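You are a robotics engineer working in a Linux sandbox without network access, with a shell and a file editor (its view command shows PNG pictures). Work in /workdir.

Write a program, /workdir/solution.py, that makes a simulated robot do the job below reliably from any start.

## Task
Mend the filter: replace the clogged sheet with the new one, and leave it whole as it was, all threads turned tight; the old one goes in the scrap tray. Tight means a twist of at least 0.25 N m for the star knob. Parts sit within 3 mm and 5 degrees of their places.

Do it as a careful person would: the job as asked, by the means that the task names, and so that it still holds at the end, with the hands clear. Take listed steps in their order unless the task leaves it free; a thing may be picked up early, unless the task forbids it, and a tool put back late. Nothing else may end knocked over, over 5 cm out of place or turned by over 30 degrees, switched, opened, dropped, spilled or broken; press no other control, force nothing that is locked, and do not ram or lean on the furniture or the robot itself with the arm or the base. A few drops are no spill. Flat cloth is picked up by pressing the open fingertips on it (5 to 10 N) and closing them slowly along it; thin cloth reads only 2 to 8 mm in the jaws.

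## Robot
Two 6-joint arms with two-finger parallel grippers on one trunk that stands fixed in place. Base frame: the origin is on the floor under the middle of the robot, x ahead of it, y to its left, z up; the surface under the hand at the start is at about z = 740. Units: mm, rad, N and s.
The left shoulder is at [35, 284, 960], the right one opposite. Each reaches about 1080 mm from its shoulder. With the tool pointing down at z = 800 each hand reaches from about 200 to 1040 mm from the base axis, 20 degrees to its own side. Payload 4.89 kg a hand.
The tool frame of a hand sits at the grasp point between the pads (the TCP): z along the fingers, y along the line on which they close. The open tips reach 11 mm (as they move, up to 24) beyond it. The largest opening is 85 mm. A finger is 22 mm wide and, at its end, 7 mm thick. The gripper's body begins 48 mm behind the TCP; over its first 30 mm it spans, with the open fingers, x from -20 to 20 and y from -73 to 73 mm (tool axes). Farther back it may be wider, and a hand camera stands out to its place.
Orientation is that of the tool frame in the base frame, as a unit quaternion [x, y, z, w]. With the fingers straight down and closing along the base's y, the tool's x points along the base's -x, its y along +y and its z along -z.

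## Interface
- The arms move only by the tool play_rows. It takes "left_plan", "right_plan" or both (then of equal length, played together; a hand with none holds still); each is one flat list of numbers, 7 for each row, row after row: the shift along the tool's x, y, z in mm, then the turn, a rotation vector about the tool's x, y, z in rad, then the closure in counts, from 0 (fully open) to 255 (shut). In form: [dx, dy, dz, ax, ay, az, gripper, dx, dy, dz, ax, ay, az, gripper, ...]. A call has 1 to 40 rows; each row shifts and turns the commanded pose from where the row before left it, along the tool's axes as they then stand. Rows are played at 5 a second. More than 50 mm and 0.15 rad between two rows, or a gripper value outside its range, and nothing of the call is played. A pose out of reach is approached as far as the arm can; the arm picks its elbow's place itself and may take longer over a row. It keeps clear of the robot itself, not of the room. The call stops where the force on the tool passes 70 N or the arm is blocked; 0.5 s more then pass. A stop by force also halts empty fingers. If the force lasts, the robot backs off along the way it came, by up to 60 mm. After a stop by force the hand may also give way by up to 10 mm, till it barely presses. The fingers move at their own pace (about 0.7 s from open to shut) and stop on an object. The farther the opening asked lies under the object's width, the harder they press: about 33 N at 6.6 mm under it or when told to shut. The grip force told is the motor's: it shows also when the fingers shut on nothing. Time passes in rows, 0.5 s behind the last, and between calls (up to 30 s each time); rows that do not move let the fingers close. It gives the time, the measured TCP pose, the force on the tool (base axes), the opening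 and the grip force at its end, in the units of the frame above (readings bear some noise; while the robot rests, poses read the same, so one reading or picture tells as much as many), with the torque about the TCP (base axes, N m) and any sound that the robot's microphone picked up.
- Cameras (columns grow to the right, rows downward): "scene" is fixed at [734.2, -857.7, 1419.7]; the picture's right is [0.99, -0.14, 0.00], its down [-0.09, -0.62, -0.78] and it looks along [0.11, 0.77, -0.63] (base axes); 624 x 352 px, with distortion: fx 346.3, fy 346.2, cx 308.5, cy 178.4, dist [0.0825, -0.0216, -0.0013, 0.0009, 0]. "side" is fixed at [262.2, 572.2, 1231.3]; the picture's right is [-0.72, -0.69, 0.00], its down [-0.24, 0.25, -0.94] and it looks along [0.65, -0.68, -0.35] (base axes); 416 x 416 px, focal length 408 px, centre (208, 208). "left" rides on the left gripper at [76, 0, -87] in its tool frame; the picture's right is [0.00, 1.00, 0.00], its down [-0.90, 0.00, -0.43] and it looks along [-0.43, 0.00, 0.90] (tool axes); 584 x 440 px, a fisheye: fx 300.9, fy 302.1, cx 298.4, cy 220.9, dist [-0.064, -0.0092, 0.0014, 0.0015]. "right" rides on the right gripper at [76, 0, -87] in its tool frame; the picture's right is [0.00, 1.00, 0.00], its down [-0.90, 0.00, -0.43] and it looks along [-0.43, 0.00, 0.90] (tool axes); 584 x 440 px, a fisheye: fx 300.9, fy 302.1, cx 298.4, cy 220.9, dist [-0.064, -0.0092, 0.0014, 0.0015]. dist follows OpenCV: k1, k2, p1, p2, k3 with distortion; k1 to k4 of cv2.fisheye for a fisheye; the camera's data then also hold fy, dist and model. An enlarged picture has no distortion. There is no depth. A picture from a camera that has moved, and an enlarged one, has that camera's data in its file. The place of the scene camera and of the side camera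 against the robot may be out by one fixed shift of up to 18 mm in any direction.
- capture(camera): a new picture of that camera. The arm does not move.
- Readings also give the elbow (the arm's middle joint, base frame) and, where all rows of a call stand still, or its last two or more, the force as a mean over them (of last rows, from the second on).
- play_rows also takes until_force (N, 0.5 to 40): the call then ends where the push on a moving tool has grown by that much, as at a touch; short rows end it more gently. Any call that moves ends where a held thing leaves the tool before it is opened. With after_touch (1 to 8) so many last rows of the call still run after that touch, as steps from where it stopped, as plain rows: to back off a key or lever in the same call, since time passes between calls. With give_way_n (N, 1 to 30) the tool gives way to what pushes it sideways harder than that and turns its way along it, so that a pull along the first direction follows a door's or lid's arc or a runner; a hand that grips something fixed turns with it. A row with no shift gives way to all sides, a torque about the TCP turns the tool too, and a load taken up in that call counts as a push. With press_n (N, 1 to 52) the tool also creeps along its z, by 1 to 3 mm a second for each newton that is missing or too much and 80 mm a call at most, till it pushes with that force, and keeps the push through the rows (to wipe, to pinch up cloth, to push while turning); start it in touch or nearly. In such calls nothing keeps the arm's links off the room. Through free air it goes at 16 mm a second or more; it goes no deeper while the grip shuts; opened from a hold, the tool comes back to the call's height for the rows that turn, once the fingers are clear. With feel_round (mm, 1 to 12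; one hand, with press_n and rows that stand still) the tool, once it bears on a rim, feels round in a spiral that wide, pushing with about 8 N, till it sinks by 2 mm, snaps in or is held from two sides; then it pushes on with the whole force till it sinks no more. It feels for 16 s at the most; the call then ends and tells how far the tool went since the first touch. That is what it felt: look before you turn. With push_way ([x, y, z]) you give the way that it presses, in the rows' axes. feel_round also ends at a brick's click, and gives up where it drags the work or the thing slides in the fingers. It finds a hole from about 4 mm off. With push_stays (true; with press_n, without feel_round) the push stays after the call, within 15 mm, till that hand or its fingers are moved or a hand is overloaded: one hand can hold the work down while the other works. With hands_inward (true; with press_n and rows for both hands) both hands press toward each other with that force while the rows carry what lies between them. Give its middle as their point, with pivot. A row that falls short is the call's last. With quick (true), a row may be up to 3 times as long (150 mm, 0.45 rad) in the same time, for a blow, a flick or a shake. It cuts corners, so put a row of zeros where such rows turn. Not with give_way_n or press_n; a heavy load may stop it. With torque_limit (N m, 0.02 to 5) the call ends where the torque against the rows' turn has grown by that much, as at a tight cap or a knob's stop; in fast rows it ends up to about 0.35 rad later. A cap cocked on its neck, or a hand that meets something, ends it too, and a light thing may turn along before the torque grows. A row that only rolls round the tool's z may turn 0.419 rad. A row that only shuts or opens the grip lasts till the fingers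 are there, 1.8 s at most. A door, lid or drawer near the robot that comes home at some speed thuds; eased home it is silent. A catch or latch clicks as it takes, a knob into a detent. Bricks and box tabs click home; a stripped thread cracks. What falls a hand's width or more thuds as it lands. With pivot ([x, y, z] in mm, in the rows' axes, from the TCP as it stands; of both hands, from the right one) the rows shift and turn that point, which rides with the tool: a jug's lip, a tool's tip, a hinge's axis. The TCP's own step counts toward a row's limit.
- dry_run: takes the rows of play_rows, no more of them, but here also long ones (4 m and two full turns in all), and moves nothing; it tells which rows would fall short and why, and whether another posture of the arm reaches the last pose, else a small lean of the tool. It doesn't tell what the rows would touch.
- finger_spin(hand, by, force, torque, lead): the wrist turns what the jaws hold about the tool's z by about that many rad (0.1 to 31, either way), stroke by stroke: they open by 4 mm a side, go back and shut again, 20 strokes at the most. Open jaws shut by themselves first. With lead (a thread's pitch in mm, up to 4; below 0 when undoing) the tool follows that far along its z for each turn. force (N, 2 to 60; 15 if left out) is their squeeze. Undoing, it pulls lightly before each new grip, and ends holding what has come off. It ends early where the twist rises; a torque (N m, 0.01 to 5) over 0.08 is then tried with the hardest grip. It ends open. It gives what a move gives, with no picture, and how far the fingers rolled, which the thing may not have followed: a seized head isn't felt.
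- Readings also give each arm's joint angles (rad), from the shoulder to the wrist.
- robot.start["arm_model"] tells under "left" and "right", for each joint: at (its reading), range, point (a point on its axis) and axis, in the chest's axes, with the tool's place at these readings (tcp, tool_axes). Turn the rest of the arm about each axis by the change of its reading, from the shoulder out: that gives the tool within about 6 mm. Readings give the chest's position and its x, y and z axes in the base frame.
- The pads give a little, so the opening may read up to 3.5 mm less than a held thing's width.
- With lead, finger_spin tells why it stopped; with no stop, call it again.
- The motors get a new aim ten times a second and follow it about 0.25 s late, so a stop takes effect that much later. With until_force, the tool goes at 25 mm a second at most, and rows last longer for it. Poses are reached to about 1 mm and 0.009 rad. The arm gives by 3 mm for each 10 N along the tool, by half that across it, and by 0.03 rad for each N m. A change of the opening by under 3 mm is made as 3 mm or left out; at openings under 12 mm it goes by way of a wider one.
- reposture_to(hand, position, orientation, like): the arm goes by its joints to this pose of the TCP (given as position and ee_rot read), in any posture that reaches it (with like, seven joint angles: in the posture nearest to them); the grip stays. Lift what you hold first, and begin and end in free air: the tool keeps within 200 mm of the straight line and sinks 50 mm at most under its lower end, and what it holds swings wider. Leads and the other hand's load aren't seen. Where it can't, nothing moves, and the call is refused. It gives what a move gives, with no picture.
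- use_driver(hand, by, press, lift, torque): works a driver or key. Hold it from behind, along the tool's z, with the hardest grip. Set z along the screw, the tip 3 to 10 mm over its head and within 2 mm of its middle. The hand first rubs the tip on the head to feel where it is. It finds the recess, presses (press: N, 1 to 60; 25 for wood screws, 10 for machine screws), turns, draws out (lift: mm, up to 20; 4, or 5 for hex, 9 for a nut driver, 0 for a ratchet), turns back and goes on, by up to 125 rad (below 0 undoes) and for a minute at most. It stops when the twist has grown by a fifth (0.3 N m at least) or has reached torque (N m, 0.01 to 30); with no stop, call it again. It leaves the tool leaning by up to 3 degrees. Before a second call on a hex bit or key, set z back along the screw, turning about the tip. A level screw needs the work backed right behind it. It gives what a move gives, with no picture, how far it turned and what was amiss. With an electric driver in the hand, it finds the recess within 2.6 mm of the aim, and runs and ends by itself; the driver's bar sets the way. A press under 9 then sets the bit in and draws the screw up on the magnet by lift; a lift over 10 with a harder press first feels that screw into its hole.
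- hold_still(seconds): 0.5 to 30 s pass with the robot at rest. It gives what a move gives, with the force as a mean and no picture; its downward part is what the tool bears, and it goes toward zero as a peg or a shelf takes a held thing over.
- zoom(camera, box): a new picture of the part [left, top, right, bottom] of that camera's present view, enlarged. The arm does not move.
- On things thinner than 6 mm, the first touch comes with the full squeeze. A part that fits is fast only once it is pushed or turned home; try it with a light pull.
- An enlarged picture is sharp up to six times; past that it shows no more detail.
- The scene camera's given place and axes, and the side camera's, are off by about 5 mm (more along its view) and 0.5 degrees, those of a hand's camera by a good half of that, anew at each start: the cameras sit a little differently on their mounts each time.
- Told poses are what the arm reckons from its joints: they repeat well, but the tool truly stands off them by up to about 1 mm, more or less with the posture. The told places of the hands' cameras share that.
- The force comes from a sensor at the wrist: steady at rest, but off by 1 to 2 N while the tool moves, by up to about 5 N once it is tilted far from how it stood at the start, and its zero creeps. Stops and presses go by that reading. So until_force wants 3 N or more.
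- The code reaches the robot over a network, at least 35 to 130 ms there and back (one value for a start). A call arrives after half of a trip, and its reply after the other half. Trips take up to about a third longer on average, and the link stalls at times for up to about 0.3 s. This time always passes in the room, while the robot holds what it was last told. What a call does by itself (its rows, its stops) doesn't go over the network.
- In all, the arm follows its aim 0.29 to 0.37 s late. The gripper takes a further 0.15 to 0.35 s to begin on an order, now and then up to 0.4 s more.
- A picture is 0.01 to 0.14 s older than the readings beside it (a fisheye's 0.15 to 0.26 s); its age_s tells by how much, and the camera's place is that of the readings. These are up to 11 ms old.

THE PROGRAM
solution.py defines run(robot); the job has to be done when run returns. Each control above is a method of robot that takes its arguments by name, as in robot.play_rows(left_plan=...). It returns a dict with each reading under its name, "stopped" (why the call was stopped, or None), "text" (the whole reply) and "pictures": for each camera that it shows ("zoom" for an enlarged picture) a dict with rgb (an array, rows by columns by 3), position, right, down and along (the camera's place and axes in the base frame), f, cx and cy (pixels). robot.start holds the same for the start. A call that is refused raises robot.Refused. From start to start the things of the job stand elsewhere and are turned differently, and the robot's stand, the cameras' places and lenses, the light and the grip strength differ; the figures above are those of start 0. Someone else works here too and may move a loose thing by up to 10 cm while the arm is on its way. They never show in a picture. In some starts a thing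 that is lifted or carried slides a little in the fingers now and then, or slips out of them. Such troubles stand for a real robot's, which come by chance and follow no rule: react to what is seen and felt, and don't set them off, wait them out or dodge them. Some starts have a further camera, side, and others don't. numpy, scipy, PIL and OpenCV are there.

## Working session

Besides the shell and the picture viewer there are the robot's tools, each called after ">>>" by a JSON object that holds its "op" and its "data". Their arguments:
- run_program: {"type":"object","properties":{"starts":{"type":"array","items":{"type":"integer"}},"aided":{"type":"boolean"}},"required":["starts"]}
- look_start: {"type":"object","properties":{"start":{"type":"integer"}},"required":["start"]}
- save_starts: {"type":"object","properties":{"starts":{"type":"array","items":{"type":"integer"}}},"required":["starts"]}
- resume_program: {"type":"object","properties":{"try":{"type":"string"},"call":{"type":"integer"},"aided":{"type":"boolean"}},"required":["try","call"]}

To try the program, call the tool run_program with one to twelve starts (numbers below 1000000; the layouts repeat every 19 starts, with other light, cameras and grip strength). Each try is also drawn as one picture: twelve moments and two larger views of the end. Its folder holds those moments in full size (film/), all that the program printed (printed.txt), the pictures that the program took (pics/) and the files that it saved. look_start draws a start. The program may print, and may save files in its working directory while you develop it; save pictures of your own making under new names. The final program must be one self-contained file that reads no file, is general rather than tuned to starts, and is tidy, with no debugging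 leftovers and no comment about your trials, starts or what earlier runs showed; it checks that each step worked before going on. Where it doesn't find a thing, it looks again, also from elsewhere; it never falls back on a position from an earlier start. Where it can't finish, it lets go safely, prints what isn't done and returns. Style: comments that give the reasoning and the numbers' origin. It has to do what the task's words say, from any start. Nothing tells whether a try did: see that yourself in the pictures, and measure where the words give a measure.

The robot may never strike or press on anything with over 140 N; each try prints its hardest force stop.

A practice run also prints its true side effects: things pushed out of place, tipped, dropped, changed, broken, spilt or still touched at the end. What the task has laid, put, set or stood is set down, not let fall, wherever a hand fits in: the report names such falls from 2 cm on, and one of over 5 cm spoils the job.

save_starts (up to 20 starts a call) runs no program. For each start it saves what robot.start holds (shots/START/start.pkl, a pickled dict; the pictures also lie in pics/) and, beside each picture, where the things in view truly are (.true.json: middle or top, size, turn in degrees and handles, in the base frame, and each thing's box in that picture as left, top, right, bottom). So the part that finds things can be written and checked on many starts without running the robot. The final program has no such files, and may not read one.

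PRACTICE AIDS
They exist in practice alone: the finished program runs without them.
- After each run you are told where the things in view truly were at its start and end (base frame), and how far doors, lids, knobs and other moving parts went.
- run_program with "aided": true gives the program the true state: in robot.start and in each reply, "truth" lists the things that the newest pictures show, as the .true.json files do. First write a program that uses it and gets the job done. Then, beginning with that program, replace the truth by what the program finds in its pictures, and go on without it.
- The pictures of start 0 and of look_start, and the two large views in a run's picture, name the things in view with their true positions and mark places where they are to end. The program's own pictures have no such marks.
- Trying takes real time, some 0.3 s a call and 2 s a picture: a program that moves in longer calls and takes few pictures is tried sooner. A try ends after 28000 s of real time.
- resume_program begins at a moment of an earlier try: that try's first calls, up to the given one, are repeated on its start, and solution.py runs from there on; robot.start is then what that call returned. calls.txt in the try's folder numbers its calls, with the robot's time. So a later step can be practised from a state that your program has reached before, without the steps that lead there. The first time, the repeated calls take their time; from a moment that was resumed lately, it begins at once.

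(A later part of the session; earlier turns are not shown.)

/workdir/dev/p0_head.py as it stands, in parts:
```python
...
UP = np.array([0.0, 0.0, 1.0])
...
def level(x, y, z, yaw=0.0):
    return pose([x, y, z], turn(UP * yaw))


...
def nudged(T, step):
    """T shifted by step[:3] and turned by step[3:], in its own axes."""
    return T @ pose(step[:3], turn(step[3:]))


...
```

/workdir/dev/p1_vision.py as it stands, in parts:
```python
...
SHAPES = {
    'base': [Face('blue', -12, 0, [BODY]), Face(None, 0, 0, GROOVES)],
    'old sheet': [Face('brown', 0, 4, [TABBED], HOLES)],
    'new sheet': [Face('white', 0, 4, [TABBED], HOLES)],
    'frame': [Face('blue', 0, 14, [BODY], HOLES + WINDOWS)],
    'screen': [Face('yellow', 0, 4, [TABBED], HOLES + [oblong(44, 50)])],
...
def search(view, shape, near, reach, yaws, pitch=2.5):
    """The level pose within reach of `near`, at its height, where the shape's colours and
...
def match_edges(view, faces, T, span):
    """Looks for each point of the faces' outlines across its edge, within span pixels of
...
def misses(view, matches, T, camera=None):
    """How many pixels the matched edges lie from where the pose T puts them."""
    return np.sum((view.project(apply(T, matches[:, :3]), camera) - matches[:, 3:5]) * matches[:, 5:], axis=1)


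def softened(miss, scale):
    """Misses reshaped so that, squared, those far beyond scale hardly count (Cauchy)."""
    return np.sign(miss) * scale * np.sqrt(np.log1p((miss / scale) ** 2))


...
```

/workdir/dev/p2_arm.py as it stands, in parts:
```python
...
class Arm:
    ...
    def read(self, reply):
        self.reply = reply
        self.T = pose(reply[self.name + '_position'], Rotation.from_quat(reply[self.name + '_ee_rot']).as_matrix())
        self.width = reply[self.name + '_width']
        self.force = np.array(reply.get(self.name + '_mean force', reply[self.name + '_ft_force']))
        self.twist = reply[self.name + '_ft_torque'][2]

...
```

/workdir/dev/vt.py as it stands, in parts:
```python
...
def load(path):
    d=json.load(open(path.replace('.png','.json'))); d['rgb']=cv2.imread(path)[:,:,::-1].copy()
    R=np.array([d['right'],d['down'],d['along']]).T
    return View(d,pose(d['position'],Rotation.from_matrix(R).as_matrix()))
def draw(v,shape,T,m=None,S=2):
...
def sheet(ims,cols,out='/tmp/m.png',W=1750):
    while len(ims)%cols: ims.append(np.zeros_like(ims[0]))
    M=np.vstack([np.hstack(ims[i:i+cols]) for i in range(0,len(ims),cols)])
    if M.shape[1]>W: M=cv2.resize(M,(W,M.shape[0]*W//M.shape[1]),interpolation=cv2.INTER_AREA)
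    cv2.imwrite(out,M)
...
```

```bash
cd /workdir; for s in 0 2 7; do echo start $s; grep -E "mount|capture|fit (new|old) sheet" runs/014_start$s/log.txt | grep -B1 -E "mount|fit (new|old)" | grep -v '^--' | cut -c1-170 | head -34; done; ls runs/014_start0/pics | head -8; cat runs/014_start2/pics/*310_left.json | head -c 900
```

```text
start 0
  #24 capture right
   filter (860.1 -50.2 786.1 y-0.1 t0.000) yaw mrad -1.7 mount [ 77.45  -3.38 -86.25] [([860.0, -50.0, 797.0], 0.0, 0)]
  #53 capture left
   filter (859.8 -49.9 786.9 y0.1 t0.000) yaw mrad 2.1 mount [ 74.93  -1.09 -87.57] [([860.0, -50.0, 797.0], 0.0, 0)]
    fit new sheet (887.1 201.1 756.1 y-15.9 t0.003) share 0.98 n264  centre [887.07 201.07 758.1 ] truth [([886.0, 199.0, 758.0], -16.0, 0)]
  #272 capture right
    fit old sheet (860.1 -50.1 787.0 y-0.1 t0.007) share 0.89 n251  centre [860.12 -50.11 789.01] truth [([860.0, -50.0, 788.0], 0.0, 0)]
  #284 capture right
    fit old sheet (860.2 -50.5 845.4 y0.1 t0.009) share 0.82 n50  centre [860.23 -50.47 847.41] truth [([860.0, -50.0, 846.0], 0.0, 0)]
  #289 capture right
    fit old sheet (880.8 -372.6 843.8 y-0.2 t0.005) share 0.86 n59  centre [ 880.81 -372.56  845.81] truth [([880.0, -373.0, 844.0], 0.0, 1)]
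  #298 capture right
    fit old sheet (883.8 -370.7 744.7 y-0.5 t0.017) share 0.84 n163  centre [ 883.85 -370.72  746.67] truth [([881.0, -370.0, 746.0], -1.0, 0)]
  #305 capture left
    fit new sheet (885.6 199.1 758.5 y-15.7 t0.006) share 0.93 n255  centre [885.64 199.12 760.55] truth [([886.0, 199.0, 758.0], -16.0, 0)]
  #317 capture left
    fit new sheet (885.3 199.5 842.8 y-15.6 t0.005) share 0.90 n168  centre [885.34 199.54 844.78] truth [([885.0, 199.0, 842.0], -16.0, 0)]
  #322 capture left
    fit new sheet (860.0 -49.9 843.9 y-0.3 t0.003) share 0.90 n173  centre [860.02 -49.93 845.9 ] truth [([860.0, -50.0, 843.0], 0.0, 0)]
  #330 capture left
    fit new sheet (859.9 -50.6 825.7 y0.1 t0.006) share 0.84 n174  centre [859.85 -50.57 827.73] truth [([860.0, -51.0, 825.0], 0.0, 0)]
  #334 capture left
    fit new sheet (859.8 -50.4 788.9 y0.1 t0.005) share 0.82 n166  centre [859.78 -50.42 790.88] truth [([860.0, -51.0, 788.0], 0.0, 0)]
  #339 capture left
    fit new sheet (859.8 -49.8 788.3 y-0.1 t0.004) share 0.90 n230  centre [859.83 -49.76 790.33] truth [([860.0, -50.0, 788.0], 0.0, 0)]
  #478 capture right
  #515 836s r 38r [0.   0.   1.25 0.   0.   5.24] g255 torque_=0.2 > [860.2, -117.6, 852.9] q -1.206 F [-2.2, 0.3, -0.1] M -0.26 w 40.8 32.5 STOP in row 9 (right hand): t
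  #569 capture left
  #605 1002s l 38r [0.   0.   1.25 0.   0.   5.23] g255 torque_=0.2 > [859.9, 18.1, 854.7] q 1.119 F [2.1, -2.1, -0.1] M -0.29 w 40.8 32.5 STOP in row 10 (left hand): the
start 2
  #25 capture right
   filter (860.3 99.8 785.9 y-0.1 t0.000) yaw mrad -2.0 mount [ 74.34  -0.14 -82.84] [([860.0, 100.0, 797.0], 0.0, 0)]
  #54 capture left
   filter (860.3 99.3 786.9 y0.0 t0.000) yaw mrad 0.4 mount [ 77.8    0.94 -89.96] [([860.0, 100.0, 797.0], 0.0, 0)]
    fit new sheet (910.0 428.5 757.6 y8.7 t0.010) share 1.00 n228  centre [909.98 428.47 759.59] truth [([908.0, 428.0, 758.0], 8.0, 0)]
  #274 capture right
    fit old sheet (860.9 99.8 786.4 y-0.0 t0.008) share 0.86 n211  centre [860.92  99.83 788.41] truth [([860.0, 100.0, 788.0], 0.0, 0)]
  #286 capture right
    fit old sheet (858.5 99.2 837.5 y0.6 t0.163) share 0.63 n68  centre [858.87  99.19 839.46] truth [([861.0, 99.0, 845.0], 0.0, 0)]
    fit old sheet (859.1 99.1 838.6 y0.5 t0.136) share 0.54 n62  centre [859.33  99.09 840.55] truth [([861.0, 99.0, 845.0], 0.0, 0)]
    fit old sheet (860.4 99.4 855.8 y0.0 t0.227) share 0.59 n40  centre [859.92  99.43 857.78] truth [([861.0, 99.0, 845.0], 0.0, 0)]
    fit old sheet (861.2 99.1 844.1 y-0.1 t0.002) share 0.77 n41  centre [861.16  99.08 846.08] truth [([861.0, 99.0, 845.0], 0.0, 0)]
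    fit old sheet (860.2 99.1 841.3 y0.2 t0.069) share 0.77 n54  centre [860.33  99.08 843.26] truth [([861.0, 99.0, 845.0], 0.0, 0)]
    fit old sheet (857.1 99.6 831.5 y-0.8 t0.278) share 0.55 n73  centre [857.61  99.59 833.45] truth [([861.0, 99.0, 845.0], 0.0, 0)]
    fit old sheet (860.0 99.5 856.2 y0.0 t0.225) share 0.71 n43  centre [859.51  99.49 858.11] truth [([861.0, 99.0, 845.0], 0.0, 0)]
  #289 capture right
    fit old sheet (859.4 99.7 847.7 y0.2 t0.115) share 0.58 n53  centre [859.64  99.74 849.69] truth [([860.0, 100.0, 853.0], 0.0, 0)]
    fit old sheet (857.3 99.9 841.2 y0.6 t0.254) share 0.61 n75  centre [857.78  99.86 843.11] truth [([860.0, 100.0, 853.0], 0.0, 0)]
    fit old sheet (860.3 100.2 849.5 y-0.4 t0.068) share 0.78 n52  centre [860.39 100.21 851.51] truth [([860.0, 100.0, 853.0], 0.0, 0)]
    fit old sheet (860.0 101.6 849.9 y-2.4 t0.079) share 0.71 n48  centre [860.15 101.73 851.86] truth [([860.0, 100.0, 853.0], 0.0, 0)]
    fit old sheet (860.3 99.9 849.4 y0.1 t0.069) share 0.74 n49  centre [860.44  99.88 851.42] truth [([860.0, 100.0, 853.0], 0.0, 0)]
    fit old sheet (854.7 99.5 833.6 y-1.9 t0.400) share 0.55 n74  centre [855.5   99.53 835.44] truth [([860.0, 100.0, 853.0], 0.0, 0)]
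    fit old sheet (861.5 100.4 859.9 y0.0 t0.162) share 0.57 n38  centre [861.23 100.35 861.92] truth [([860.0, 100.0, 853.0], 0.0, 0)]
  #294 capture right
    fit old sheet (882.5 -221.7 846.6 y0.3 t0.043) share 0.85 n56  centre [ 882.41 -221.67  848.56] truth [([883.0, -222.0, 848.0], 0.0, 4)]
  #303 capture right
    fit old sheet (883.3 -220.5 744.2 y-0.2 t0.014) share 0.95 n164  centre [ 883.3  -220.45  746.15] truth [([881.0, -220.0, 746.0], 0.0, 0)]
  #310 capture left
    fit new sheet (909.5 427.6 758.2 y8.4 t0.006) share 0.93 n259  centre [909.46 427.58 760.18] truth [([908.0, 428.0, 758.0], 8.0, 0)]
  #323 capture left
    fit new sheet (909.5 427.6 758.2 y8.4 t0.007) share 0.93 n257  centre [909.45 427.56 760.2 ] truth [([909.0, 428.0, 758.0], 8.0, 0)]
  #335 capture left
    fit new sheet (909.8 427.5 758.3 y8.4 t0.006) share 0.93 n259  centre [909.82 427.51 760.26] truth [([909.0, 428.0, 758.0], 8.0, 0)]
  #351 capture left
start 7
  #24 capture right
   filter (860.0 0.3 786.6 y-0.1 t0.000) yaw mrad -0.9 mount [ 76.14  -0.36 -84.46] [([860.0, 0.0, 797.0], 0.0, 0)]
  #53 capture left
   filter (860.8 0.8 787.3 y0.1 t0.000) yaw mrad 2.4 mount [ 74.56  -1.23 -85.82] [([860.0, 0.0, 797.0], 0.0, 0)]
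    fit new sheet (935.2 223.5 755.9 y-17.4 t0.007) share 0.90 n247  centre [935.16 223.47 757.87] truth [([933.0, 219.0, 758.0], -17.0, 0)]
  #274 capture right
    fit old sheet (860.3 0.1 787.4 y-0.0 t0.007) share 0.83 n218  centre [860.32   0.1  789.42] truth [([860.0, 0.0, 788.0], 0.0, 0)]
  #286 capture right
    fit old sheet (859.1 -0.5 844.8 y0.4 t0.024) share 0.81 n43  centre [859.13  -0.51 846.75] truth [([860.0, -1.0, 845.0], 0.0, 0)]
  #291 capture right
    fit old sheet (880.9 -320.2 844.8 y-0.1 t0.004) share 0.84 n52  centre [ 880.87 -320.19  846.82] truth [([881.0, -320.0, 845.0], 0.0, 1)]
  #300 capture right
    fit old sheet (883.3 -321.2 744.9 y-0.4 t0.019) share 0.86 n163  centre [ 883.38 -321.21  746.9 ] truth [([881.0, -321.0, 746.0], 0.0, 0)]
  #307 capture left
    fit new sheet (933.6 220.3 758.3 y-17.0 t0.004) share 0.95 n260  centre [933.64 220.27 760.26] truth [([933.0, 219.0, 758.0], -17.0, 0)]
  #318 capture left
    fit new sheet (933.5 219.9 844.4 y-17.1 t0.003) share 0.88 n171  centre [933.45 219.91 846.35] truth [([933.0, 219.0, 844.0], -17.0, 0)]
  #323 capture left
    fit new sheet (860.9 1.1 843.6 y-0.1 t0.003) share 0.87 n162  centre [860.86   1.12 845.59] truth [([860.0, 0.0, 843.0], 0.0, 0)]
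  #331 capture left
    fit new sheet (860.6 0.2 826.7 y-0.1 t0.007) share 0.88 n170  centre [860.62   0.15 828.65] truth [([860.0, 0.0, 826.0], 0.0, 0)]
  #335 capture left
    fit new sheet (860.9 0.3 788.3 y-0.0 t0.009) share 0.83 n162  centre [860.87   0.35 790.33] truth [([860.0, 0.0, 788.0], 0.0, 0)]
  #340 capture left
    fit new sheet (860.8 1.0 788.2 y0.4 t0.005) share 0.91 n228  centre [860.82   1.01 790.24] truth [([860.0, 0.0, 788.0], 0.0, 0)]
  #485 capture right
  #521 885s r 38r [0.   0.   1.25 0.   0.   5.24] g255 torque_=0.2 > [860.2, -67.8, 853.9] q -0.962 F [-2.4, -0.7, 3.0] M -0.23 w 40.7 40.2 STOP in row 11 (right hand): t
  #574 capture left
  #610 1047s l 38r [0.   0.   1.25 0.   0.   5.23] g255 torque_=0.2 > [860.3, 68.2, 856.2] q 1.079 F [-1.1, 0.4, 2.3] M -0.33 w 40.7 39.4 STOP in row 11 (left hand): the 
000_left.json
000_left.png
000_right.json
000_right.png
000_scene.json
000_scene.png
000_side.json
000_side.pngcat: 'runs/014_start2/pics/*310_left.json': No such file or directory
```

```bash
cd /workdir; ls runs/014_start2/pics | grep png | tr '\n' ' '; echo; grep capture runs/014_start2/log.txt | tr -d '\n' | sed 's/capture//g'; echo; sed -n 1,8p runs/014_start2/calls.txt | cut -c1-200; cat runs/014_start2/pics/$(ls runs/014_start2/pics | grep json | tail -1) | head -c 700
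```

```text
000_left.png 000_right.png 000_scene.png 000_side.png 008_right.png 012_right.png 015_right.png 020_right.png 025_right.png 030_right.png 047_left.png 051_left.png 056_left.png 060_left.png 065_left.png 079_left.png 154_left.png 224_left.png 236_left.png 240_left.png 254_left.png 267_left.png 270_left.png 284_left.png 296_left.png 302_left.png 317_right.png 329_right.png 332_right.png 336_right.png 338_right.png 347_right.png 355_left.png 368_left.png 381_left.png 398_left.png 415_left.png 
  #7  right  #10  right  #13  right  #17  right  #21  right  #25  right  #39  left  #42  left  #46  left  #50  left  #54  left  #65  left  #125  left  #187  left  #199  left  #202  left  #215  left  #227  left  #230  left  #243  left  #255  left  #260  left  #274  right  #286  right  #289  right  #292  right  #294  right  #303  right  #310  left  #323  left  #335  left  #351  left  #368  left
1 1.2 s play_rows
2 3.5 s play_rows
3 5.0 s play_rows
4 6.0 s play_rows
5 9.0 s play_rows
6 10.2 s hold_still
7 10.3 s capture
8 14.9 s play_rows
{"position": [949.8, 424.8, 936.0], "right": [0.0061, -1.0, -0.001], "down": [-0.9036, -0.006, 0.4284], "along": [-0.4284, -0.0017, -0.9036], "f": 300.9, "cx": 298.4, "cy": 220.9, "fy": 302.1, "dist": [-0.064, -0.0092, 0.0014, 0.0015], "model": "fisheye", "age_s": 0.21}
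```

```bash
cd /workdir; cat > /tmp/t1.py <<'E'
exec(open('/workdir/dev/vt.py').read())
import re
def fit2(view, shape, guess, doubt, spans=(12, 8, 5, 3, 2), bd=0.5):
    step, doubt = np.zeros(7), np.asarray(doubt, float)
    for span in spans:
        matches, in_view = match_edges(view, SHAPES[shape], nudged(guess, step[:6] * doubt), span)
        if len(matches) < 12:
            return guess, 0.0, matches,0
        step = least_squares(lambda s: np.r_[softened(misses(view, matches, nudged(guess, s[:6] * doubt))+bd*s[6], span / 4), s],
                             step, method='lm', max_nfev=80).x
    T = nudged(guess, step[:6] * doubt)
    return T, np.sum(np.abs(misses(view, matches, T)+bd*step[6]) < 1.0) / max(in_view, 20), matches, bd*step[6]
ims=[]
for s in (0,2,7):
    d='/workdir/runs/014_start%d'%s
    pics=[p for p in sorted(glob.glob(d+'/pics/*.png')) if '/000_' not in p]
    k=-1; mounts={}; done=set()
    for l in open(d+'/log.txt'):
        if 'capture' in l and l.startswith('  #'): k+=1; arm=l.split()[-1]; n=l.split()[0]
        m=re.search(r'mount \[(.*?)\]',l)
        if m: mounts[arm]=np.array(m.group(1).split(),float)
        m=re.match(r'\s+fit (.*?) \((\S+) (\S+) (\S+) y(\S+) t.*truth \[\((\[.*?\]), (\S+),',l)
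        if m and len(mounts)==2 and m.group(1) in ('new sheet','screen','frame','plate') and k not in done and k>10:
            done.add(k)
            v=load(pics[k]); R=v.camera[:3,:3]
            toolR=R@np.array([[0,1,0],[-.904,0,-.428],[-.428,0,.904]])
            v.camera[:3,3]+=toolR@(mounts[arm]-[76,0,-87])
            sh=m.group(1); tr=np.array(eval(m.group(6)))-UP*{'new sheet':2,'screen':2,'frame':7,'plate':32}[sh]
            g=level(*[float(m.group(i)) for i in (2,3,4)],np.radians(float(m.group(5))))
            a=fit2(v,sh,g,[4,4,4,.02,.05,.05],bd=1e-6); b=fit2(v,sh,g,[4,4,4,.02,.05,.05])
            if s!=2 or sh=='new sheet': print(s,n,arm[0],sh.ljust(9),a[0][:3,3]-tr,'%.2f'%a[1],'|',b[0][:3,3]-tr,'%.2f b%.2f'%(b[1],b[3]))
            if sh=='new sheet' and tr[2]<760 and len(ims)<2: ims.append(draw(v,sh,a[0],a[2],3)[150:1100,300:1500])
sheet(ims,2)
E
python3 /tmp/t1.py
```

```text
0 #191 r plate     [-0.34  1.26  1.07] 0.92 | [-0.51  1.26  1.74] 0.92 b-0.31
0 #201 r plate     [0.02 0.93 0.62] 0.90 | [-0.01  0.92  0.65] 0.90 b-0.05
0 #204 r plate     [-0.28  0.82  1.41] 0.96 | [-0.29  0.84  1.42] 0.96 b-0.02
0 #217 r screen    [ 0.81 -0.85  1.89] 0.94 | [ 0.8  -0.74  2.44] 0.86 b-0.36
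0 #229 r screen    [0.44 0.23 2.14] 0.92 | [-0.04 -0.57  3.38] 0.50 b-0.54
0 #232 r screen    [ 0.97 -0.36  2.34] 0.93 | [ 0.64 -1.2   3.52] 0.53 b-0.66
0 #245 r frame     [-0.49  1.08  1.73] 0.91 | [-0.49  1.08  1.75] 0.91 b-0.04
0 #257 r frame     [0.17 0.54 1.5 ] 0.87 | [0.18 0.54 1.49] 0.87 b0.04
0 #260 r frame     [-0.01  0.61  1.32] 0.87 | [0.01 0.61 1.3 ] 0.86 b0.09
0 #305 l new sheet [1.24 0.11 2.02] 0.92 | [1.23 0.12 1.96] 0.91 b0.04
0 #317 l new sheet [1.91 0.33 2.1 ] 0.90 | [1.9  0.32 2.22] 0.91 b-0.14
0 #322 l new sheet [ 1.53 -0.15  2.61] 0.91 | [ 1.52 -0.17  2.71] 0.91 b-0.12
0 #330 l new sheet [1.28 0.55 1.87] 0.84 | [1.28 0.51 2.25] 0.84 b-0.41
0 #334 l new sheet [1.1  0.78 2.35] 0.83 | [1.11 0.79 2.39] 0.83 b-0.03
0 #339 l new sheet [1.55 0.27 1.78] 0.90 | [1.57 0.28 2.48] 0.94 b-0.40
0 #346 r frame     [-0.14  1.36  1.69] 0.86 | [-0.14  1.36  1.69] 0.86 b0.01
0 #358 r frame     [-0.33  1.33  1.88] 0.86 | [-0.31  1.32  1.85] 0.85 b0.10
0 #361 r frame     [-0.22  0.78  1.68] 0.82 | [-0.21  0.79  1.67] 0.82 b0.05
0 #365 r frame     [0.12 1.51 1.77] 0.82 | [0.13 1.51 1.75] 0.82 b0.07
0 #369 r frame     [0.39 1.09 1.72] 0.80 | [0.39 1.09 1.72] 0.80 b0.01
0 #374 r frame     [-0.17  1.26  1.77] 0.85 | [-0.17  1.26  1.76] 0.85 b0.00
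0 #380 r screen    [ 1.13 -0.79  1.66] 0.90 | [ 1.13 -0.72  2.11] 0.84 b-0.39
0 #394 r screen    [0.74 0.1  1.92] 0.91 | [ 0.38 -0.72  3.12] 0.52 b-0.60
0 #397 r screen    [ 0.91 -0.01  2.38] 0.90 | [ 0.53 -0.84  3.58] 0.51 b-0.62
0 #402 r screen    [0.8  0.78 2.49] 0.90 | [ 0.43 -0.07  3.73] 0.53 b-0.67
0 #406 r screen    [ 0.91 -2.24  3.08] 0.72 | [ 0.53 -0.55  3.4 ] 0.52 b-0.61
0 #411 r screen    [ 0.91 -0.51  1.95] 0.90 | [ 1.03 -0.13  3.58] 0.80 b-1.03
0 #417 r plate     [-0.74  1.09  0.89] 0.95 | [-0.75  1.09  0.91] 0.95 b-0.02
0 #429 r plate     [0.12 1.5  1.17] 0.98 | [0.11 1.49 1.19] 0.96 b-0.03
0 #432 r plate     [-0.56  0.95  1.29] 0.92 | [-0.6   0.95  1.37] 0.92 b-0.10
0 #440 r plate     [0.09 0.56 1.52] 0.93 | [0.08 0.54 1.55] 0.94 b-0.04
0 #444 r plate     [0.2  0.58 0.77] 0.89 | [0.15 0.61 0.87] 0.88 b-0.10
0 #449 r plate     [-0.05  1.06  1.34] 0.92 | [-0.15  1.04  1.62] 0.92 b-0.17
2 #310 l new sheet [1.4  0.83 1.81] 0.93 | [1.44 0.82 1.99] 0.94 b-0.10
2 #323 l new sheet [0.77 0.84 2.  ] 0.93 | [0.83 0.83 2.29] 0.93 b-0.15
2 #335 l new sheet [0.89 1.06 1.83] 0.94 | [0.95 1.05 2.1 ] 0.94 b-0.15
2 #351 l new sheet [ 1.13 -0.04  1.93] 0.94 | [ 1.15 -0.04  2.02] 0.94 b-0.04
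2 #368 l new sheet [1.18 0.93 1.87] 0.92 | [1.23 0.92 2.14] 0.93 b-0.12
7 #192 r plate     [ 0.   -0.37  1.7 ] 0.91 | [-0.12 -0.36  2.04] 0.92 b-0.20
7 #202 r plate     [ 0.02 -0.12  1.88] 0.91 | [-0.05 -0.31  1.97] 0.94 b-0.13
7 #205 r plate     [1.02 0.44 1.53] 0.96 | [0.97 0.3  1.59] 0.96 b-0.09
7 #219 l screen    [ 0.64 -0.28  1.75] 0.88 | [ 0.75 -0.26  2.59] 0.79 b-0.47
7 #231 l screen    [0.83 0.68 1.61] 0.90 | [ 0.34 -0.27  2.79] 0.46 b-0.59
7 #234 l screen    [0.94 0.23 1.49] 0.90 | [ 0.46 -0.71  2.62] 0.50 b-0.59
7 #249 r frame     [-0.05 -0.37  2.18] 0.71 | [-0.04 -0.37  2.17] 0.71 b0.00
7 #259 r frame     [ 0.86 -0.55  2.37] 0.84 | [ 0.86 -0.55  2.37] 0.84 b0.03
7 #262 r frame     [ 0.49 -0.64  2.14] 0.84 | [ 0.49 -0.64  2.12] 0.85 b0.08
7 #307 l new sheet [0.74 0.44 2.08] 0.94 | [0.76 0.44 2.16] 0.94 b-0.04
7 #318 l new sheet [0.74 0.18 1.99] 0.88 | [0.75 0.2  2.03] 0.88 b-0.06
7 #323 l new sheet [0.83 0.14 2.17] 0.87 | [0.83 0.13 2.24] 0.86 b-0.06
7 #331 l new sheet [ 0.66 -0.79  2.19] 0.88 | [ 0.69 -0.73  2.56] 0.87 b-0.46
7 #335 l new sheet [ 1.25 -0.64  2.12] 0.84 | [ 1.26 -0.65  2.1 ] 0.83 b0.04
7 #340 l new sheet [ 1.13 -0.1   1.67] 0.91 | [ 1.14 -0.14  2.12] 0.92 b-0.26
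7 #347 r frame     [ 0.05 -0.5   2.23] 0.92 | [ 0.04 -0.5   2.24] 0.92 b-0.02
7 #359 r frame     [ 0.59 -0.64  2.44] 0.84 | [ 0.62 -0.63  2.42] 0.86 b0.10
7 #362 r frame     [ 0.75 -0.62  2.73] 0.83 | [ 0.75 -0.62  2.73] 0.83 b0.01
7 #370 r frame     [ 0.05 -0.62  2.28] 0.82 | [ 0.05 -0.62  2.28] 0.82 b0.02
7 #374 r frame     [0.25 0.08 2.47] 0.80 | [0.25 0.08 2.47] 0.80 b-0.00
7 #379 r frame     [-0.25 -0.16  2.44] 0.88 | [-0.25 -0.15  2.38] 0.87 b0.08
7 #387 l screen    [ 0.79 -0.01  1.38] 0.87 | [0.86 0.04 2.51] 0.78 b-0.59
7 #400 l screen    [1.23 0.31 1.17] 0.85 | [ 0.9  -0.61  2.32] 0.52 b-0.58
7 #403 l screen    [0.78 0.05 2.19] 0.92 | [ 0.37 -0.9   3.42] 0.46 b-0.57
7 #411 l screen    [0.71 0.23 1.7 ] 0.91 | [ 0.35 -0.66  2.96] 0.51 b-0.59
7 #415 l screen    [ 1.18 -1.79  2.74] 0.68 | [ 0.75 -0.23  3.2 ] 0.46 b-0.66
7 #420 l screen    [0.43 0.07 1.83] 0.82 | [ 0.46 -0.1   4.35] 0.84 b-1.52
7 #427 r plate     [-0.19  0.15  1.36] 0.98 | [-0.22  0.15  1.47] 0.98 b-0.07
7 #439 r plate     [ 0.73 -0.23  1.13] 0.98 | [ 0.69 -0.28  1.19] 0.97 b-0.11
7 #442 r plate     [ 0.51 -0.37  1.81] 0.96 | [ 0.44 -0.45  1.93] 0.94 b-0.17
7 #447 r plate     [0.74 0.02 1.45] 0.92 | [ 0.71 -0.05  1.5 ] 0.93 b-0.07
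7 #451 r plate     [0.26 0.03 1.35] 0.85 | [ 0.12 -0.01  1.65] 0.87 b-0.30
7 #456 r plate     [ 0.72 -0.09  1.71] 0.92 | [ 0.58 -0.08  2.13] 0.93 b-0.24
```

View /tmp/m.png

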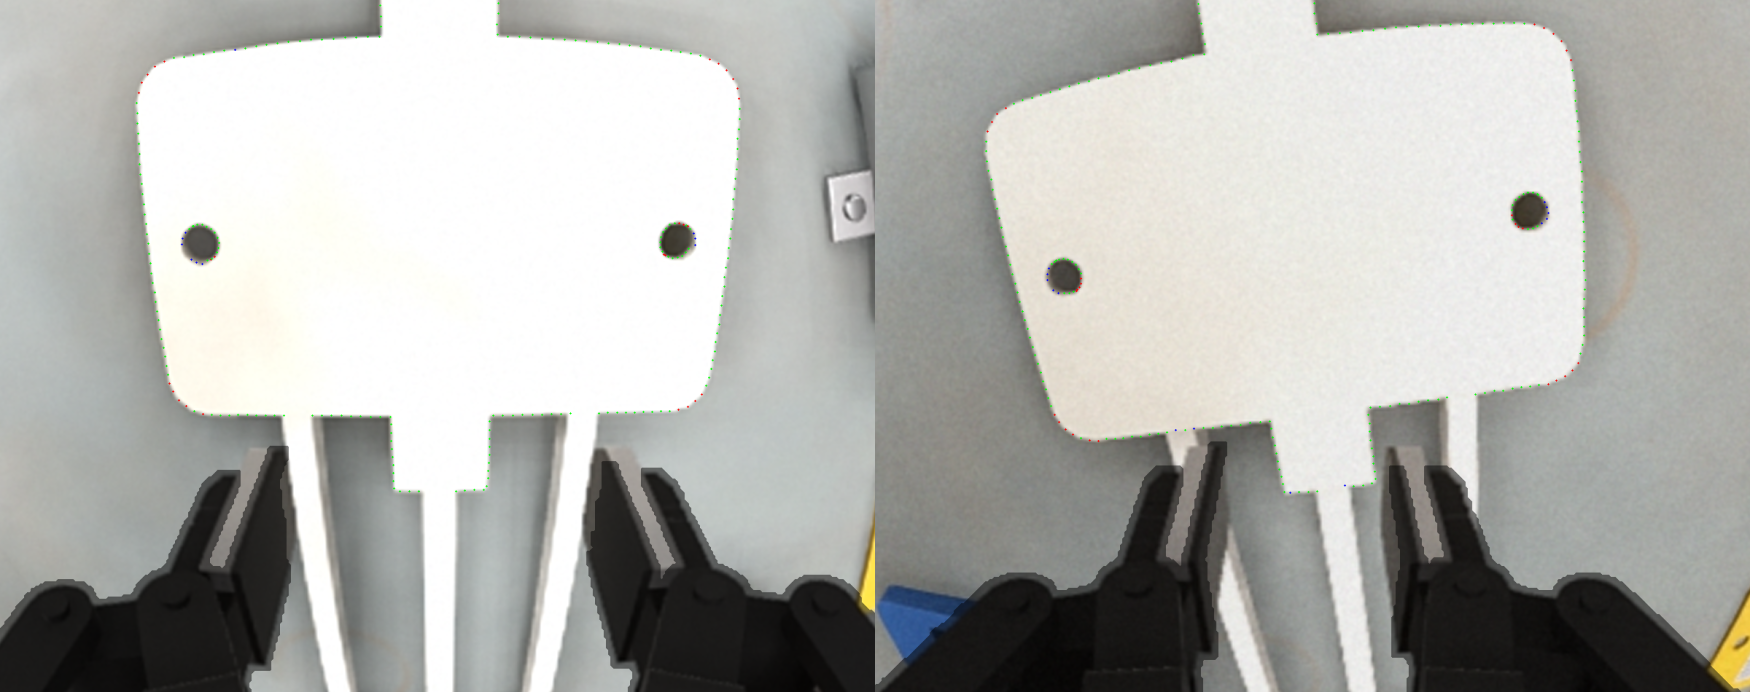

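```bash
cd /workdir; awk '/== set_on_stud right/,/== set_on_stud left/' runs/014_start0/log.txt | cut -c1-260 | grep -v "g80\b.*0r" | head -95
```

```text
== set_on_stud right knob
== take right knob 
== approach right knob 
== hover right right knob 
  #450 699s r 1r [ -0.23   0.02 -16.6    0.     0.     0.  ] g101 > [859.4, -50.6, 922.0] q 0.286 F [-0.1, 0.0, -0.2] M -0.01 w 51.3 0.0  
  #451 700s r 4r [ 0.    0.    0.    0.    0.   -1.29] g101 > [859.4, -50.6, 922.0] q -1.007 F [-0.1, -0.2, -0.1] M 0.0 w 51.3 0.0  
  #452 704s r 11r [ 421.62 -228.07   -0.13   -0.01    0.01    0.61] g101 > [827.3, -536.5, 922.3] q -1.002 F [-0.1, -0.1, 0.4] M 0.0 w 51.3 0.1  
  #453 705s r 2r [-0.82 -0.45 75.41 -0.    0.   -0.  ] g101 > [828.4, -536.4, 846.8] q -1.002 F [0.2, 0.2, 0.5] M 0.02 w 51.3 0.1  
== see right right knob
  #454 706s r still > [828.3, -536.4, 847.0] q -1.002 F [-0.01, 0.11, 0.53] M 0.01 w 51.3 0.1  
  #455 capture right
    search knob r20 (799.1 -562.5 740.9 y94.8 t0.000) 0.80
    fit knob (801.0 -562.4 740.8 y99.2 t0.000) share 0.86 n42  centre [ 801.03 -562.44  757.28] truth [([684.0, 121.0, 756.0], 105.0, 0), ([802.0, -562.0, 756.0], 39.0, 0)]
== grasp right right knob 
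  #456 707s r 1r [0. 0. 0. 0. 0. 0.] g80 > [828.3, -536.4, 847.0] q -1.002 F [-0.02, 0.12, 0.56] M 0.01 w 58.1 0.1  
  #457 708s r 2r [  0.09   0.19 -74.9    0.     0.     0.  ] g80 > [828.8, -536.2, 921.6] q -1.002 F [-0.2, -0.4, -0.5] M -0.02 w 58.1 0.1  
  #458 710s r 3r [ 0.   0.   0.   0.   0.  -1.1] g80 > [828.8, -536.3, 921.6] q -2.103 F [-0.2, 0.3, 0.1] M -0.01 w 58.1 0.0  
  #459 711s r 1r [19.74 32.63 -0.21  0.    0.    0.05] g80 > [801.0, -561.7, 921.6] q -2.101 F [-0.1, 0.0, -0.3] M 0.01 w 58.1 0.0  
  #460 712s r 2r [ 0.75 -0.1  89.82  0.    0.    0.  ] g80 > [801.3, -562.8, 832.3] q -2.094 F [0.2, -0.3, 0.2] M 0.03 w 58.1 0.0  
  #461 713s r 1r [-0.4   0.21  0.52 -0.   -0.   -0.01] g80 > [801.2, -562.9, 832.3] q -2.103 F [0.1, 0.0, 0.1] M 0.01 w 58.1 0.0  
  #462 716s r 12r [-0.08  0.07 55.52  0.    0.    0.  ] g80 until_f=4 > [801.4, -562.8, 776.4] q -2.103 F [0.2, -0.1, 0.3] M 0.03 w 58.1 0.1  
  #463 717s r still > [801.4, -562.8, 776.5] q -2.103 F [0.26, 0.05, 0.35] M 0.02 w 58.1 0.0  
          ~ star knob [([684.0, 121.0, 756.0], 105.0, 0), ([801.0, -562.0, 757.0], 39.0, 0)]
  #464 719s r 1r [0. 0. 0. 0. 0. 0.] g255 > [801.5, -562.7, 776.6] q -2.103 F [0.1, 0.08, 0.32] M 0.02 w 40.8 33.4  
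  #465 720s r still > [801.5, -562.7, 776.6] q -2.103 F [0.05, 0.15, 0.25] M 0.01 w 40.8 32.6  
== lift right
          ~ star knob [([684.0, 121.0, 756.0], 105.0, 0), ([801.0, -562.0, 859.0], 39.0, 0)]
  #466 725s r 21r [   0.16   -0.13 -103.34    0.      0.      0.  ] g255 until_f=18 > [801.0, -562.5, 879.4] q -2.101 F [-0.4, -0.1, -0.6] M 0.0 w 40.8 32.8  
== check_hold right
   hold True [-0.  0. 36.] [ 0.01 -0.01  0.  ]
== carry right 
          ~ star knob [([684.0, 121.0, 756.0], 105.0, 0), ([859.0, -117.0, 860.0], 72.0, 0)]
  #467 728s r 13r [-374.91 -234.37   -0.69   -0.     -0.     -0.57] g255 > [859.5, -117.5, 880.5] q -2.103 F [0.0, 0.4, -0.5] M 0.01 w 40.8 33.0  
          ~ star knob [([684.0, 121.0, 756.0], 105.0, 0), ([860.0, -119.0, 850.0], 72.0, 0)]
  #468 730s r 1r [ 0.93  0.13 10.4  -0.    0.01  0.  ] g255 > [860.5, -119.2, 870.7] q -2.107 F [0.1, 0.0, -0.4] M 0.02 w 40.8 32.7  
          ~ star knob [([684.0, 121.0, 756.0], 105.0, 0), ([859.0, -118.0, 850.0], 72.0, 0)]
  #469 730s r 1r [-1.05 -0.3   0.6   0.    0.    0.  ] g255 > [859.7, -118.2, 870.3] q -2.103 F [0.2, -0.1, -0.3] M 0.01 w 40.8 33.9  
          ~ star knob [([684.0, 121.0, 756.0], 105.0, 0), ([860.0, -118.0, 842.0], 73.0, 0)]
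  #470 732s r 10r [-0.1   0.05 14.    0.    0.    0.  ] g255 until_f=4 > [860.2, -118.3, 862.8] q -2.103 F [0.2, 0.1, 0.9] M 0.02 w 40.8 32.7 STOP in row 7 (right hand): the force on the tool changed by as much as was asked; the commanded pose now l 
  #471 734s r still > [860.2, -118.3, 862.8] q -2.103 F [-0.01, 0.2, 0.69] M 0.01 w 40.8 33.0  
== release right
  #472 735s r 1r [0. 0. 0. 0. 0. 0.] g80 > [860.2, -118.3, 862.7] q -2.103 F [-0.18, 0.16, 0.55] M 0.02 w 58.8 0.1  
  #473 736s r 3r [  0.11  -0.05 -15.     0.     0.     0.  ] g80 until_f=8 > [859.8, -118.2, 878.0] q -2.103 F [0.0, -0.1, 0.1] M -0.01 w 58.8 0.0  
  #474 737s r 1r [  0.33  -0.15 -45.     0.     0.     0.  ] g80 > [859.1, -118.3, 922.9] q -2.103 F [0.1, 0.0, 0.2] M 0.0 w 58.8 0.0  
== screw_down right knob
== grasp_on_stud right knob  
== hover right right knob 
  #475 739s r 6r [0.  0.  0.  0.  0.  2.3] g80 > [860.2, -118.0, 923.0] q 0.204 F [0.4, 0.0, 0.6] M 0.01 w 58.8 0.0  
  #476 740s r 1r [-37.3    3.09  -8.96  -0.     0.     0.  ] g80 > [896.9, -114.6, 932.2] q 0.199 F [-0.5, -0.2, -0.6] M 0.01 w 58.8 0.0  
== see right right knob 
  #477 741s r still > [896.9, -115.0, 932.0] q 0.197 F [-0.44, 0.09, -0.16] M 0.02 w 58.8 0.1  
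  #478 capture right
    search knob r10 (857.5 -118.2 826.1 y17.2 t0.000) 0.65
    fit knob (859.9 -118.2 826.1 y12.6 t0.000) share 0.88 n42  centre [ 859.88 -118.17  842.55] truth [([684.0, 121.0, 756.0], 105.0, 0), ([860.0, -118.0, 842.0], 73.0, 0)]
== grasp right right knob 
  #479 743s r 6r [ 0.    0.    0.    0.    0.   -2.31] g80 > [896.6, -114.9, 932.0] q -2.112 F [-0.4, -0.1, 0.1] M 0.01 w 58.8 0.1  
  #480 744s r 1r [-22.14  29.28  14.99  -0.     0.    -0.  ] g80 > [860.8, -118.2, 917.2] q -2.107 F [0.3, 0.4, -0.3] M 0.01 w 58.8 0.2  
  #481 745s r 1r [-0.52  0.6   0.09 -0.01 -0.   -0.01] g80 > [860.0, -118.0, 917.5] q -2.114 F [0.3, 0.3, 0.2] M 0.01 w 58.8 0.1  
  #482 748s r 12r [-0.13 -0.3  55.4   0.    0.    0.  ] g80 until_f=4 > [859.6, -118.3, 861.7] q -2.114 F [0.2, -0.1, 0.1] M 0.02 w 58.8 0.1  
  #483 750s r still > [859.5, -118.3, 861.8] q -2.114 F [0.12, -0.11, 0.01] M 0.02 w 58.8 0.0  
  #484 752s r 1r [0. 0. 0. 0. 0. 0.] g255 > [859.7, -118.1, 862.0] q -2.114 F [1.04, 1.73, -0.11] M 0.0 w 40.8 32.4  
  #485 753s r still > [859.7, -118.1, 862.0] q -2.114 F [1.35, 2.74, -0.23] M 0.01 w 40.8 32.7  
  #486 754s r 1r [-0.19 -0.43 -0.    0.    0.    0.  ] g255 > [859.7, -118.1, 862.0] q -2.114 F [0.2, 0.5, -0.2] M 0.02 w 40.8 32.7  
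          ~ star knob [([684.0, 121.0, 756.0], 105.0, 0), ([860.0, -118.0, 841.0], 141.0, 0)]
  #487 758s r 13r [0.   0.   0.   0.   0.   5.09] g255 press_n=4 torque_=0.2 > [859.8, -118.0, 860.8] q 2.976 F [-1.9, 0.1, 3.4] M 0.05 w 40.8 32.4  
== regrip right  
  #488 759s r 1r [0. 0. 0. 0. 0. 0.] g80 > [859.8, -118.0, 860.9] q 2.978 F [-0.05, -0.01, -0.03] M -0.01 w 58.5 0.1  
  #489 763s r 13r [ 0.    0.    0.11  0.    0.   -5.24] g80 > [859.8, -118.2, 858.8] q -2.257 F [0.0, 0.0, -0.2] M 0.01 w 58.5 0.1  
  #490 765s r 1r [0. 0. 0. 0. 0. 0.] g255 > [860.0, -118.1, 859.0] q -2.257 F [-0.13, 0.27, 0.03] M 0.0 w 40.8 32.5  
          ~ star knob [([684.0, 121.0, 756.0], 105.0, 0), ([860.0, -118.0, 840.0], 201.0, 0)]
  #491 768s r 13r [0.   0.   0.   0.   0.   5.24] g255 press_n=4 torque_=0.2 > [859.9, -118.3, 857.8] q 2.978 F [-0.7, 0.3, 4.1] M 0.04 w 40.8 33.1  
== regrip right  
  #492 770s r 1r [0. 0. 0. 0. 0. 0.] g80 > [859.7, -118.1, 855.5] q 2.976 F [-0.58, 0.08, 1.1] M 0.01 w 58.5 0.0  
  #493 773s r 13r [ 0.    0.   -4.04  0.    0.   -5.24] g80 > [860.1, -118.0, 859.3] q -2.258 F [-0.2, -0.1, -0.5] M 0.0 w 58.5 0.0  
  #494 775s r 1r [0. 0. 0. 0. 0. 0.] g255 > [860.1, -117.9, 859.4] q -2.26 F [-0.12, -0.01, -0.43] M -0.01 w 40.8 32.0  
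          ~ star knob [([684.0, 121.0, 756.0], 105.0, 0), ([860.0, -118.0, 839.0], 261.0, 0)]
  #495 779s r 13r [0.   0.   1.25 0.   0.   5.24] g255 torque_=0.2 > [860.0, -118.2, 858.1] q 2.976 F [0.3, 0.4, -0.5] M 0.05 w 40.8 32.3  
== regrip right  
  #496 780s r 1r [0. 0. 0. 0. 0. 0.] g80 > [860.0, -118.2, 858.1] q 2.978 F [-0.17, 0.0, -0.29] M 0.0 w 58.5 0.1  
  #497 784s r 13r [ 0.    0.   -0.19  0.    0.   -5.24] g80 > [859.8, -118.1, 858.1] q -2.255 F [-0.3, 0.1, -0.3] M 0.0 w 58.5 0.0  
  #498 786s r 1r [0. 0. 0. 0. 0. 0.] g255 > [860.0, -117.9, 858.3] q -2.255 F [-0.16, 0.16, -0.15] M 0.0 w 40.8 33.1  
          ~ star knob [([684.0, 121.0, 756.0], 105.0, 0), ([860.0, -118.0, 837.0], -39.0, 0)]
  #499 789s r 13r [0.   0.   1.25 0.   0.   5.24] g255 torque_=0.2 > [860.0, -118.1, 857.0] q 2.976 F [-1.9, 0.6, -0.2] M 0.05 w 40.8 32.7  
== regrip right  
  #500 790s r 1r [0. 0. 0. 0. 0. 0.] g80 > [860.0, -118.1, 857.1] q 2.976 F [0.01, 0.37, -0.24] M -0.01 w 58.5 0.0  
  #501 794s r 13r [ 0.    0.    0.06  0.    0.   -5.24] g80 > [859.6, -118.1, 857.0] q -2.26 F [0.0, 0.3, 0.0] M 0.01 w 58.5 0.2  
  #502 796s r 1r [0. 0. 0. 0. 0. 0.] g255 > [859.9, -117.8, 857.1] q -2.262 F [0.29, 0.44, 0.12] M 0.01 w 40.8 32.8  
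          ~ star knob [([684.0, 121.0, 756.0], 105.0, 0), ([860.0, -118.0, 836.0], 21.0, 0)]
  #503 799s r 13r [0.   0.   1.25 0.   0.   5.24] g255 torque_=0.2 > [859.7, -118.2, 855.9] q 2.981 F [0.7, 0.3, 2.9] M 0.04 w 40.8 32.7  
== regrip right  
          ~ star knob [([684.0, 121.0, 756.0], 105.0, 0), ([860.0, -118.0, 836.0], 20.0, 0)]
  #504 801s r 1r [0. 0. 0. 0. 0. 0.] g80 > [859.5, -118.3, 855.5] q 2.983 F [0.28, 0.26, 0.82] M -0.01 w 58.5 0.0  
  #505 804s r 13r [ 0.    0.   -0.28  0.    0.   -5.24] g80 > [859.5, -118.1, 855.8] q -2.255 F [0.1, 0.2, 0.0] M 0.0 w 58.5 0.1  
  #506 806s r 1r [0. 0. 0. 0. 0. 0.] g255 > [859.8, -117.8, 856.0] q -2.255 F [0.2, 0.38, 1.3] M 0.0 w 40.8 32.4  
          ~ star knob [([684.0, 121.0, 756.0], 105.0, 0), ([860.0, -118.0, 835.0], 81.0, 0)]
```

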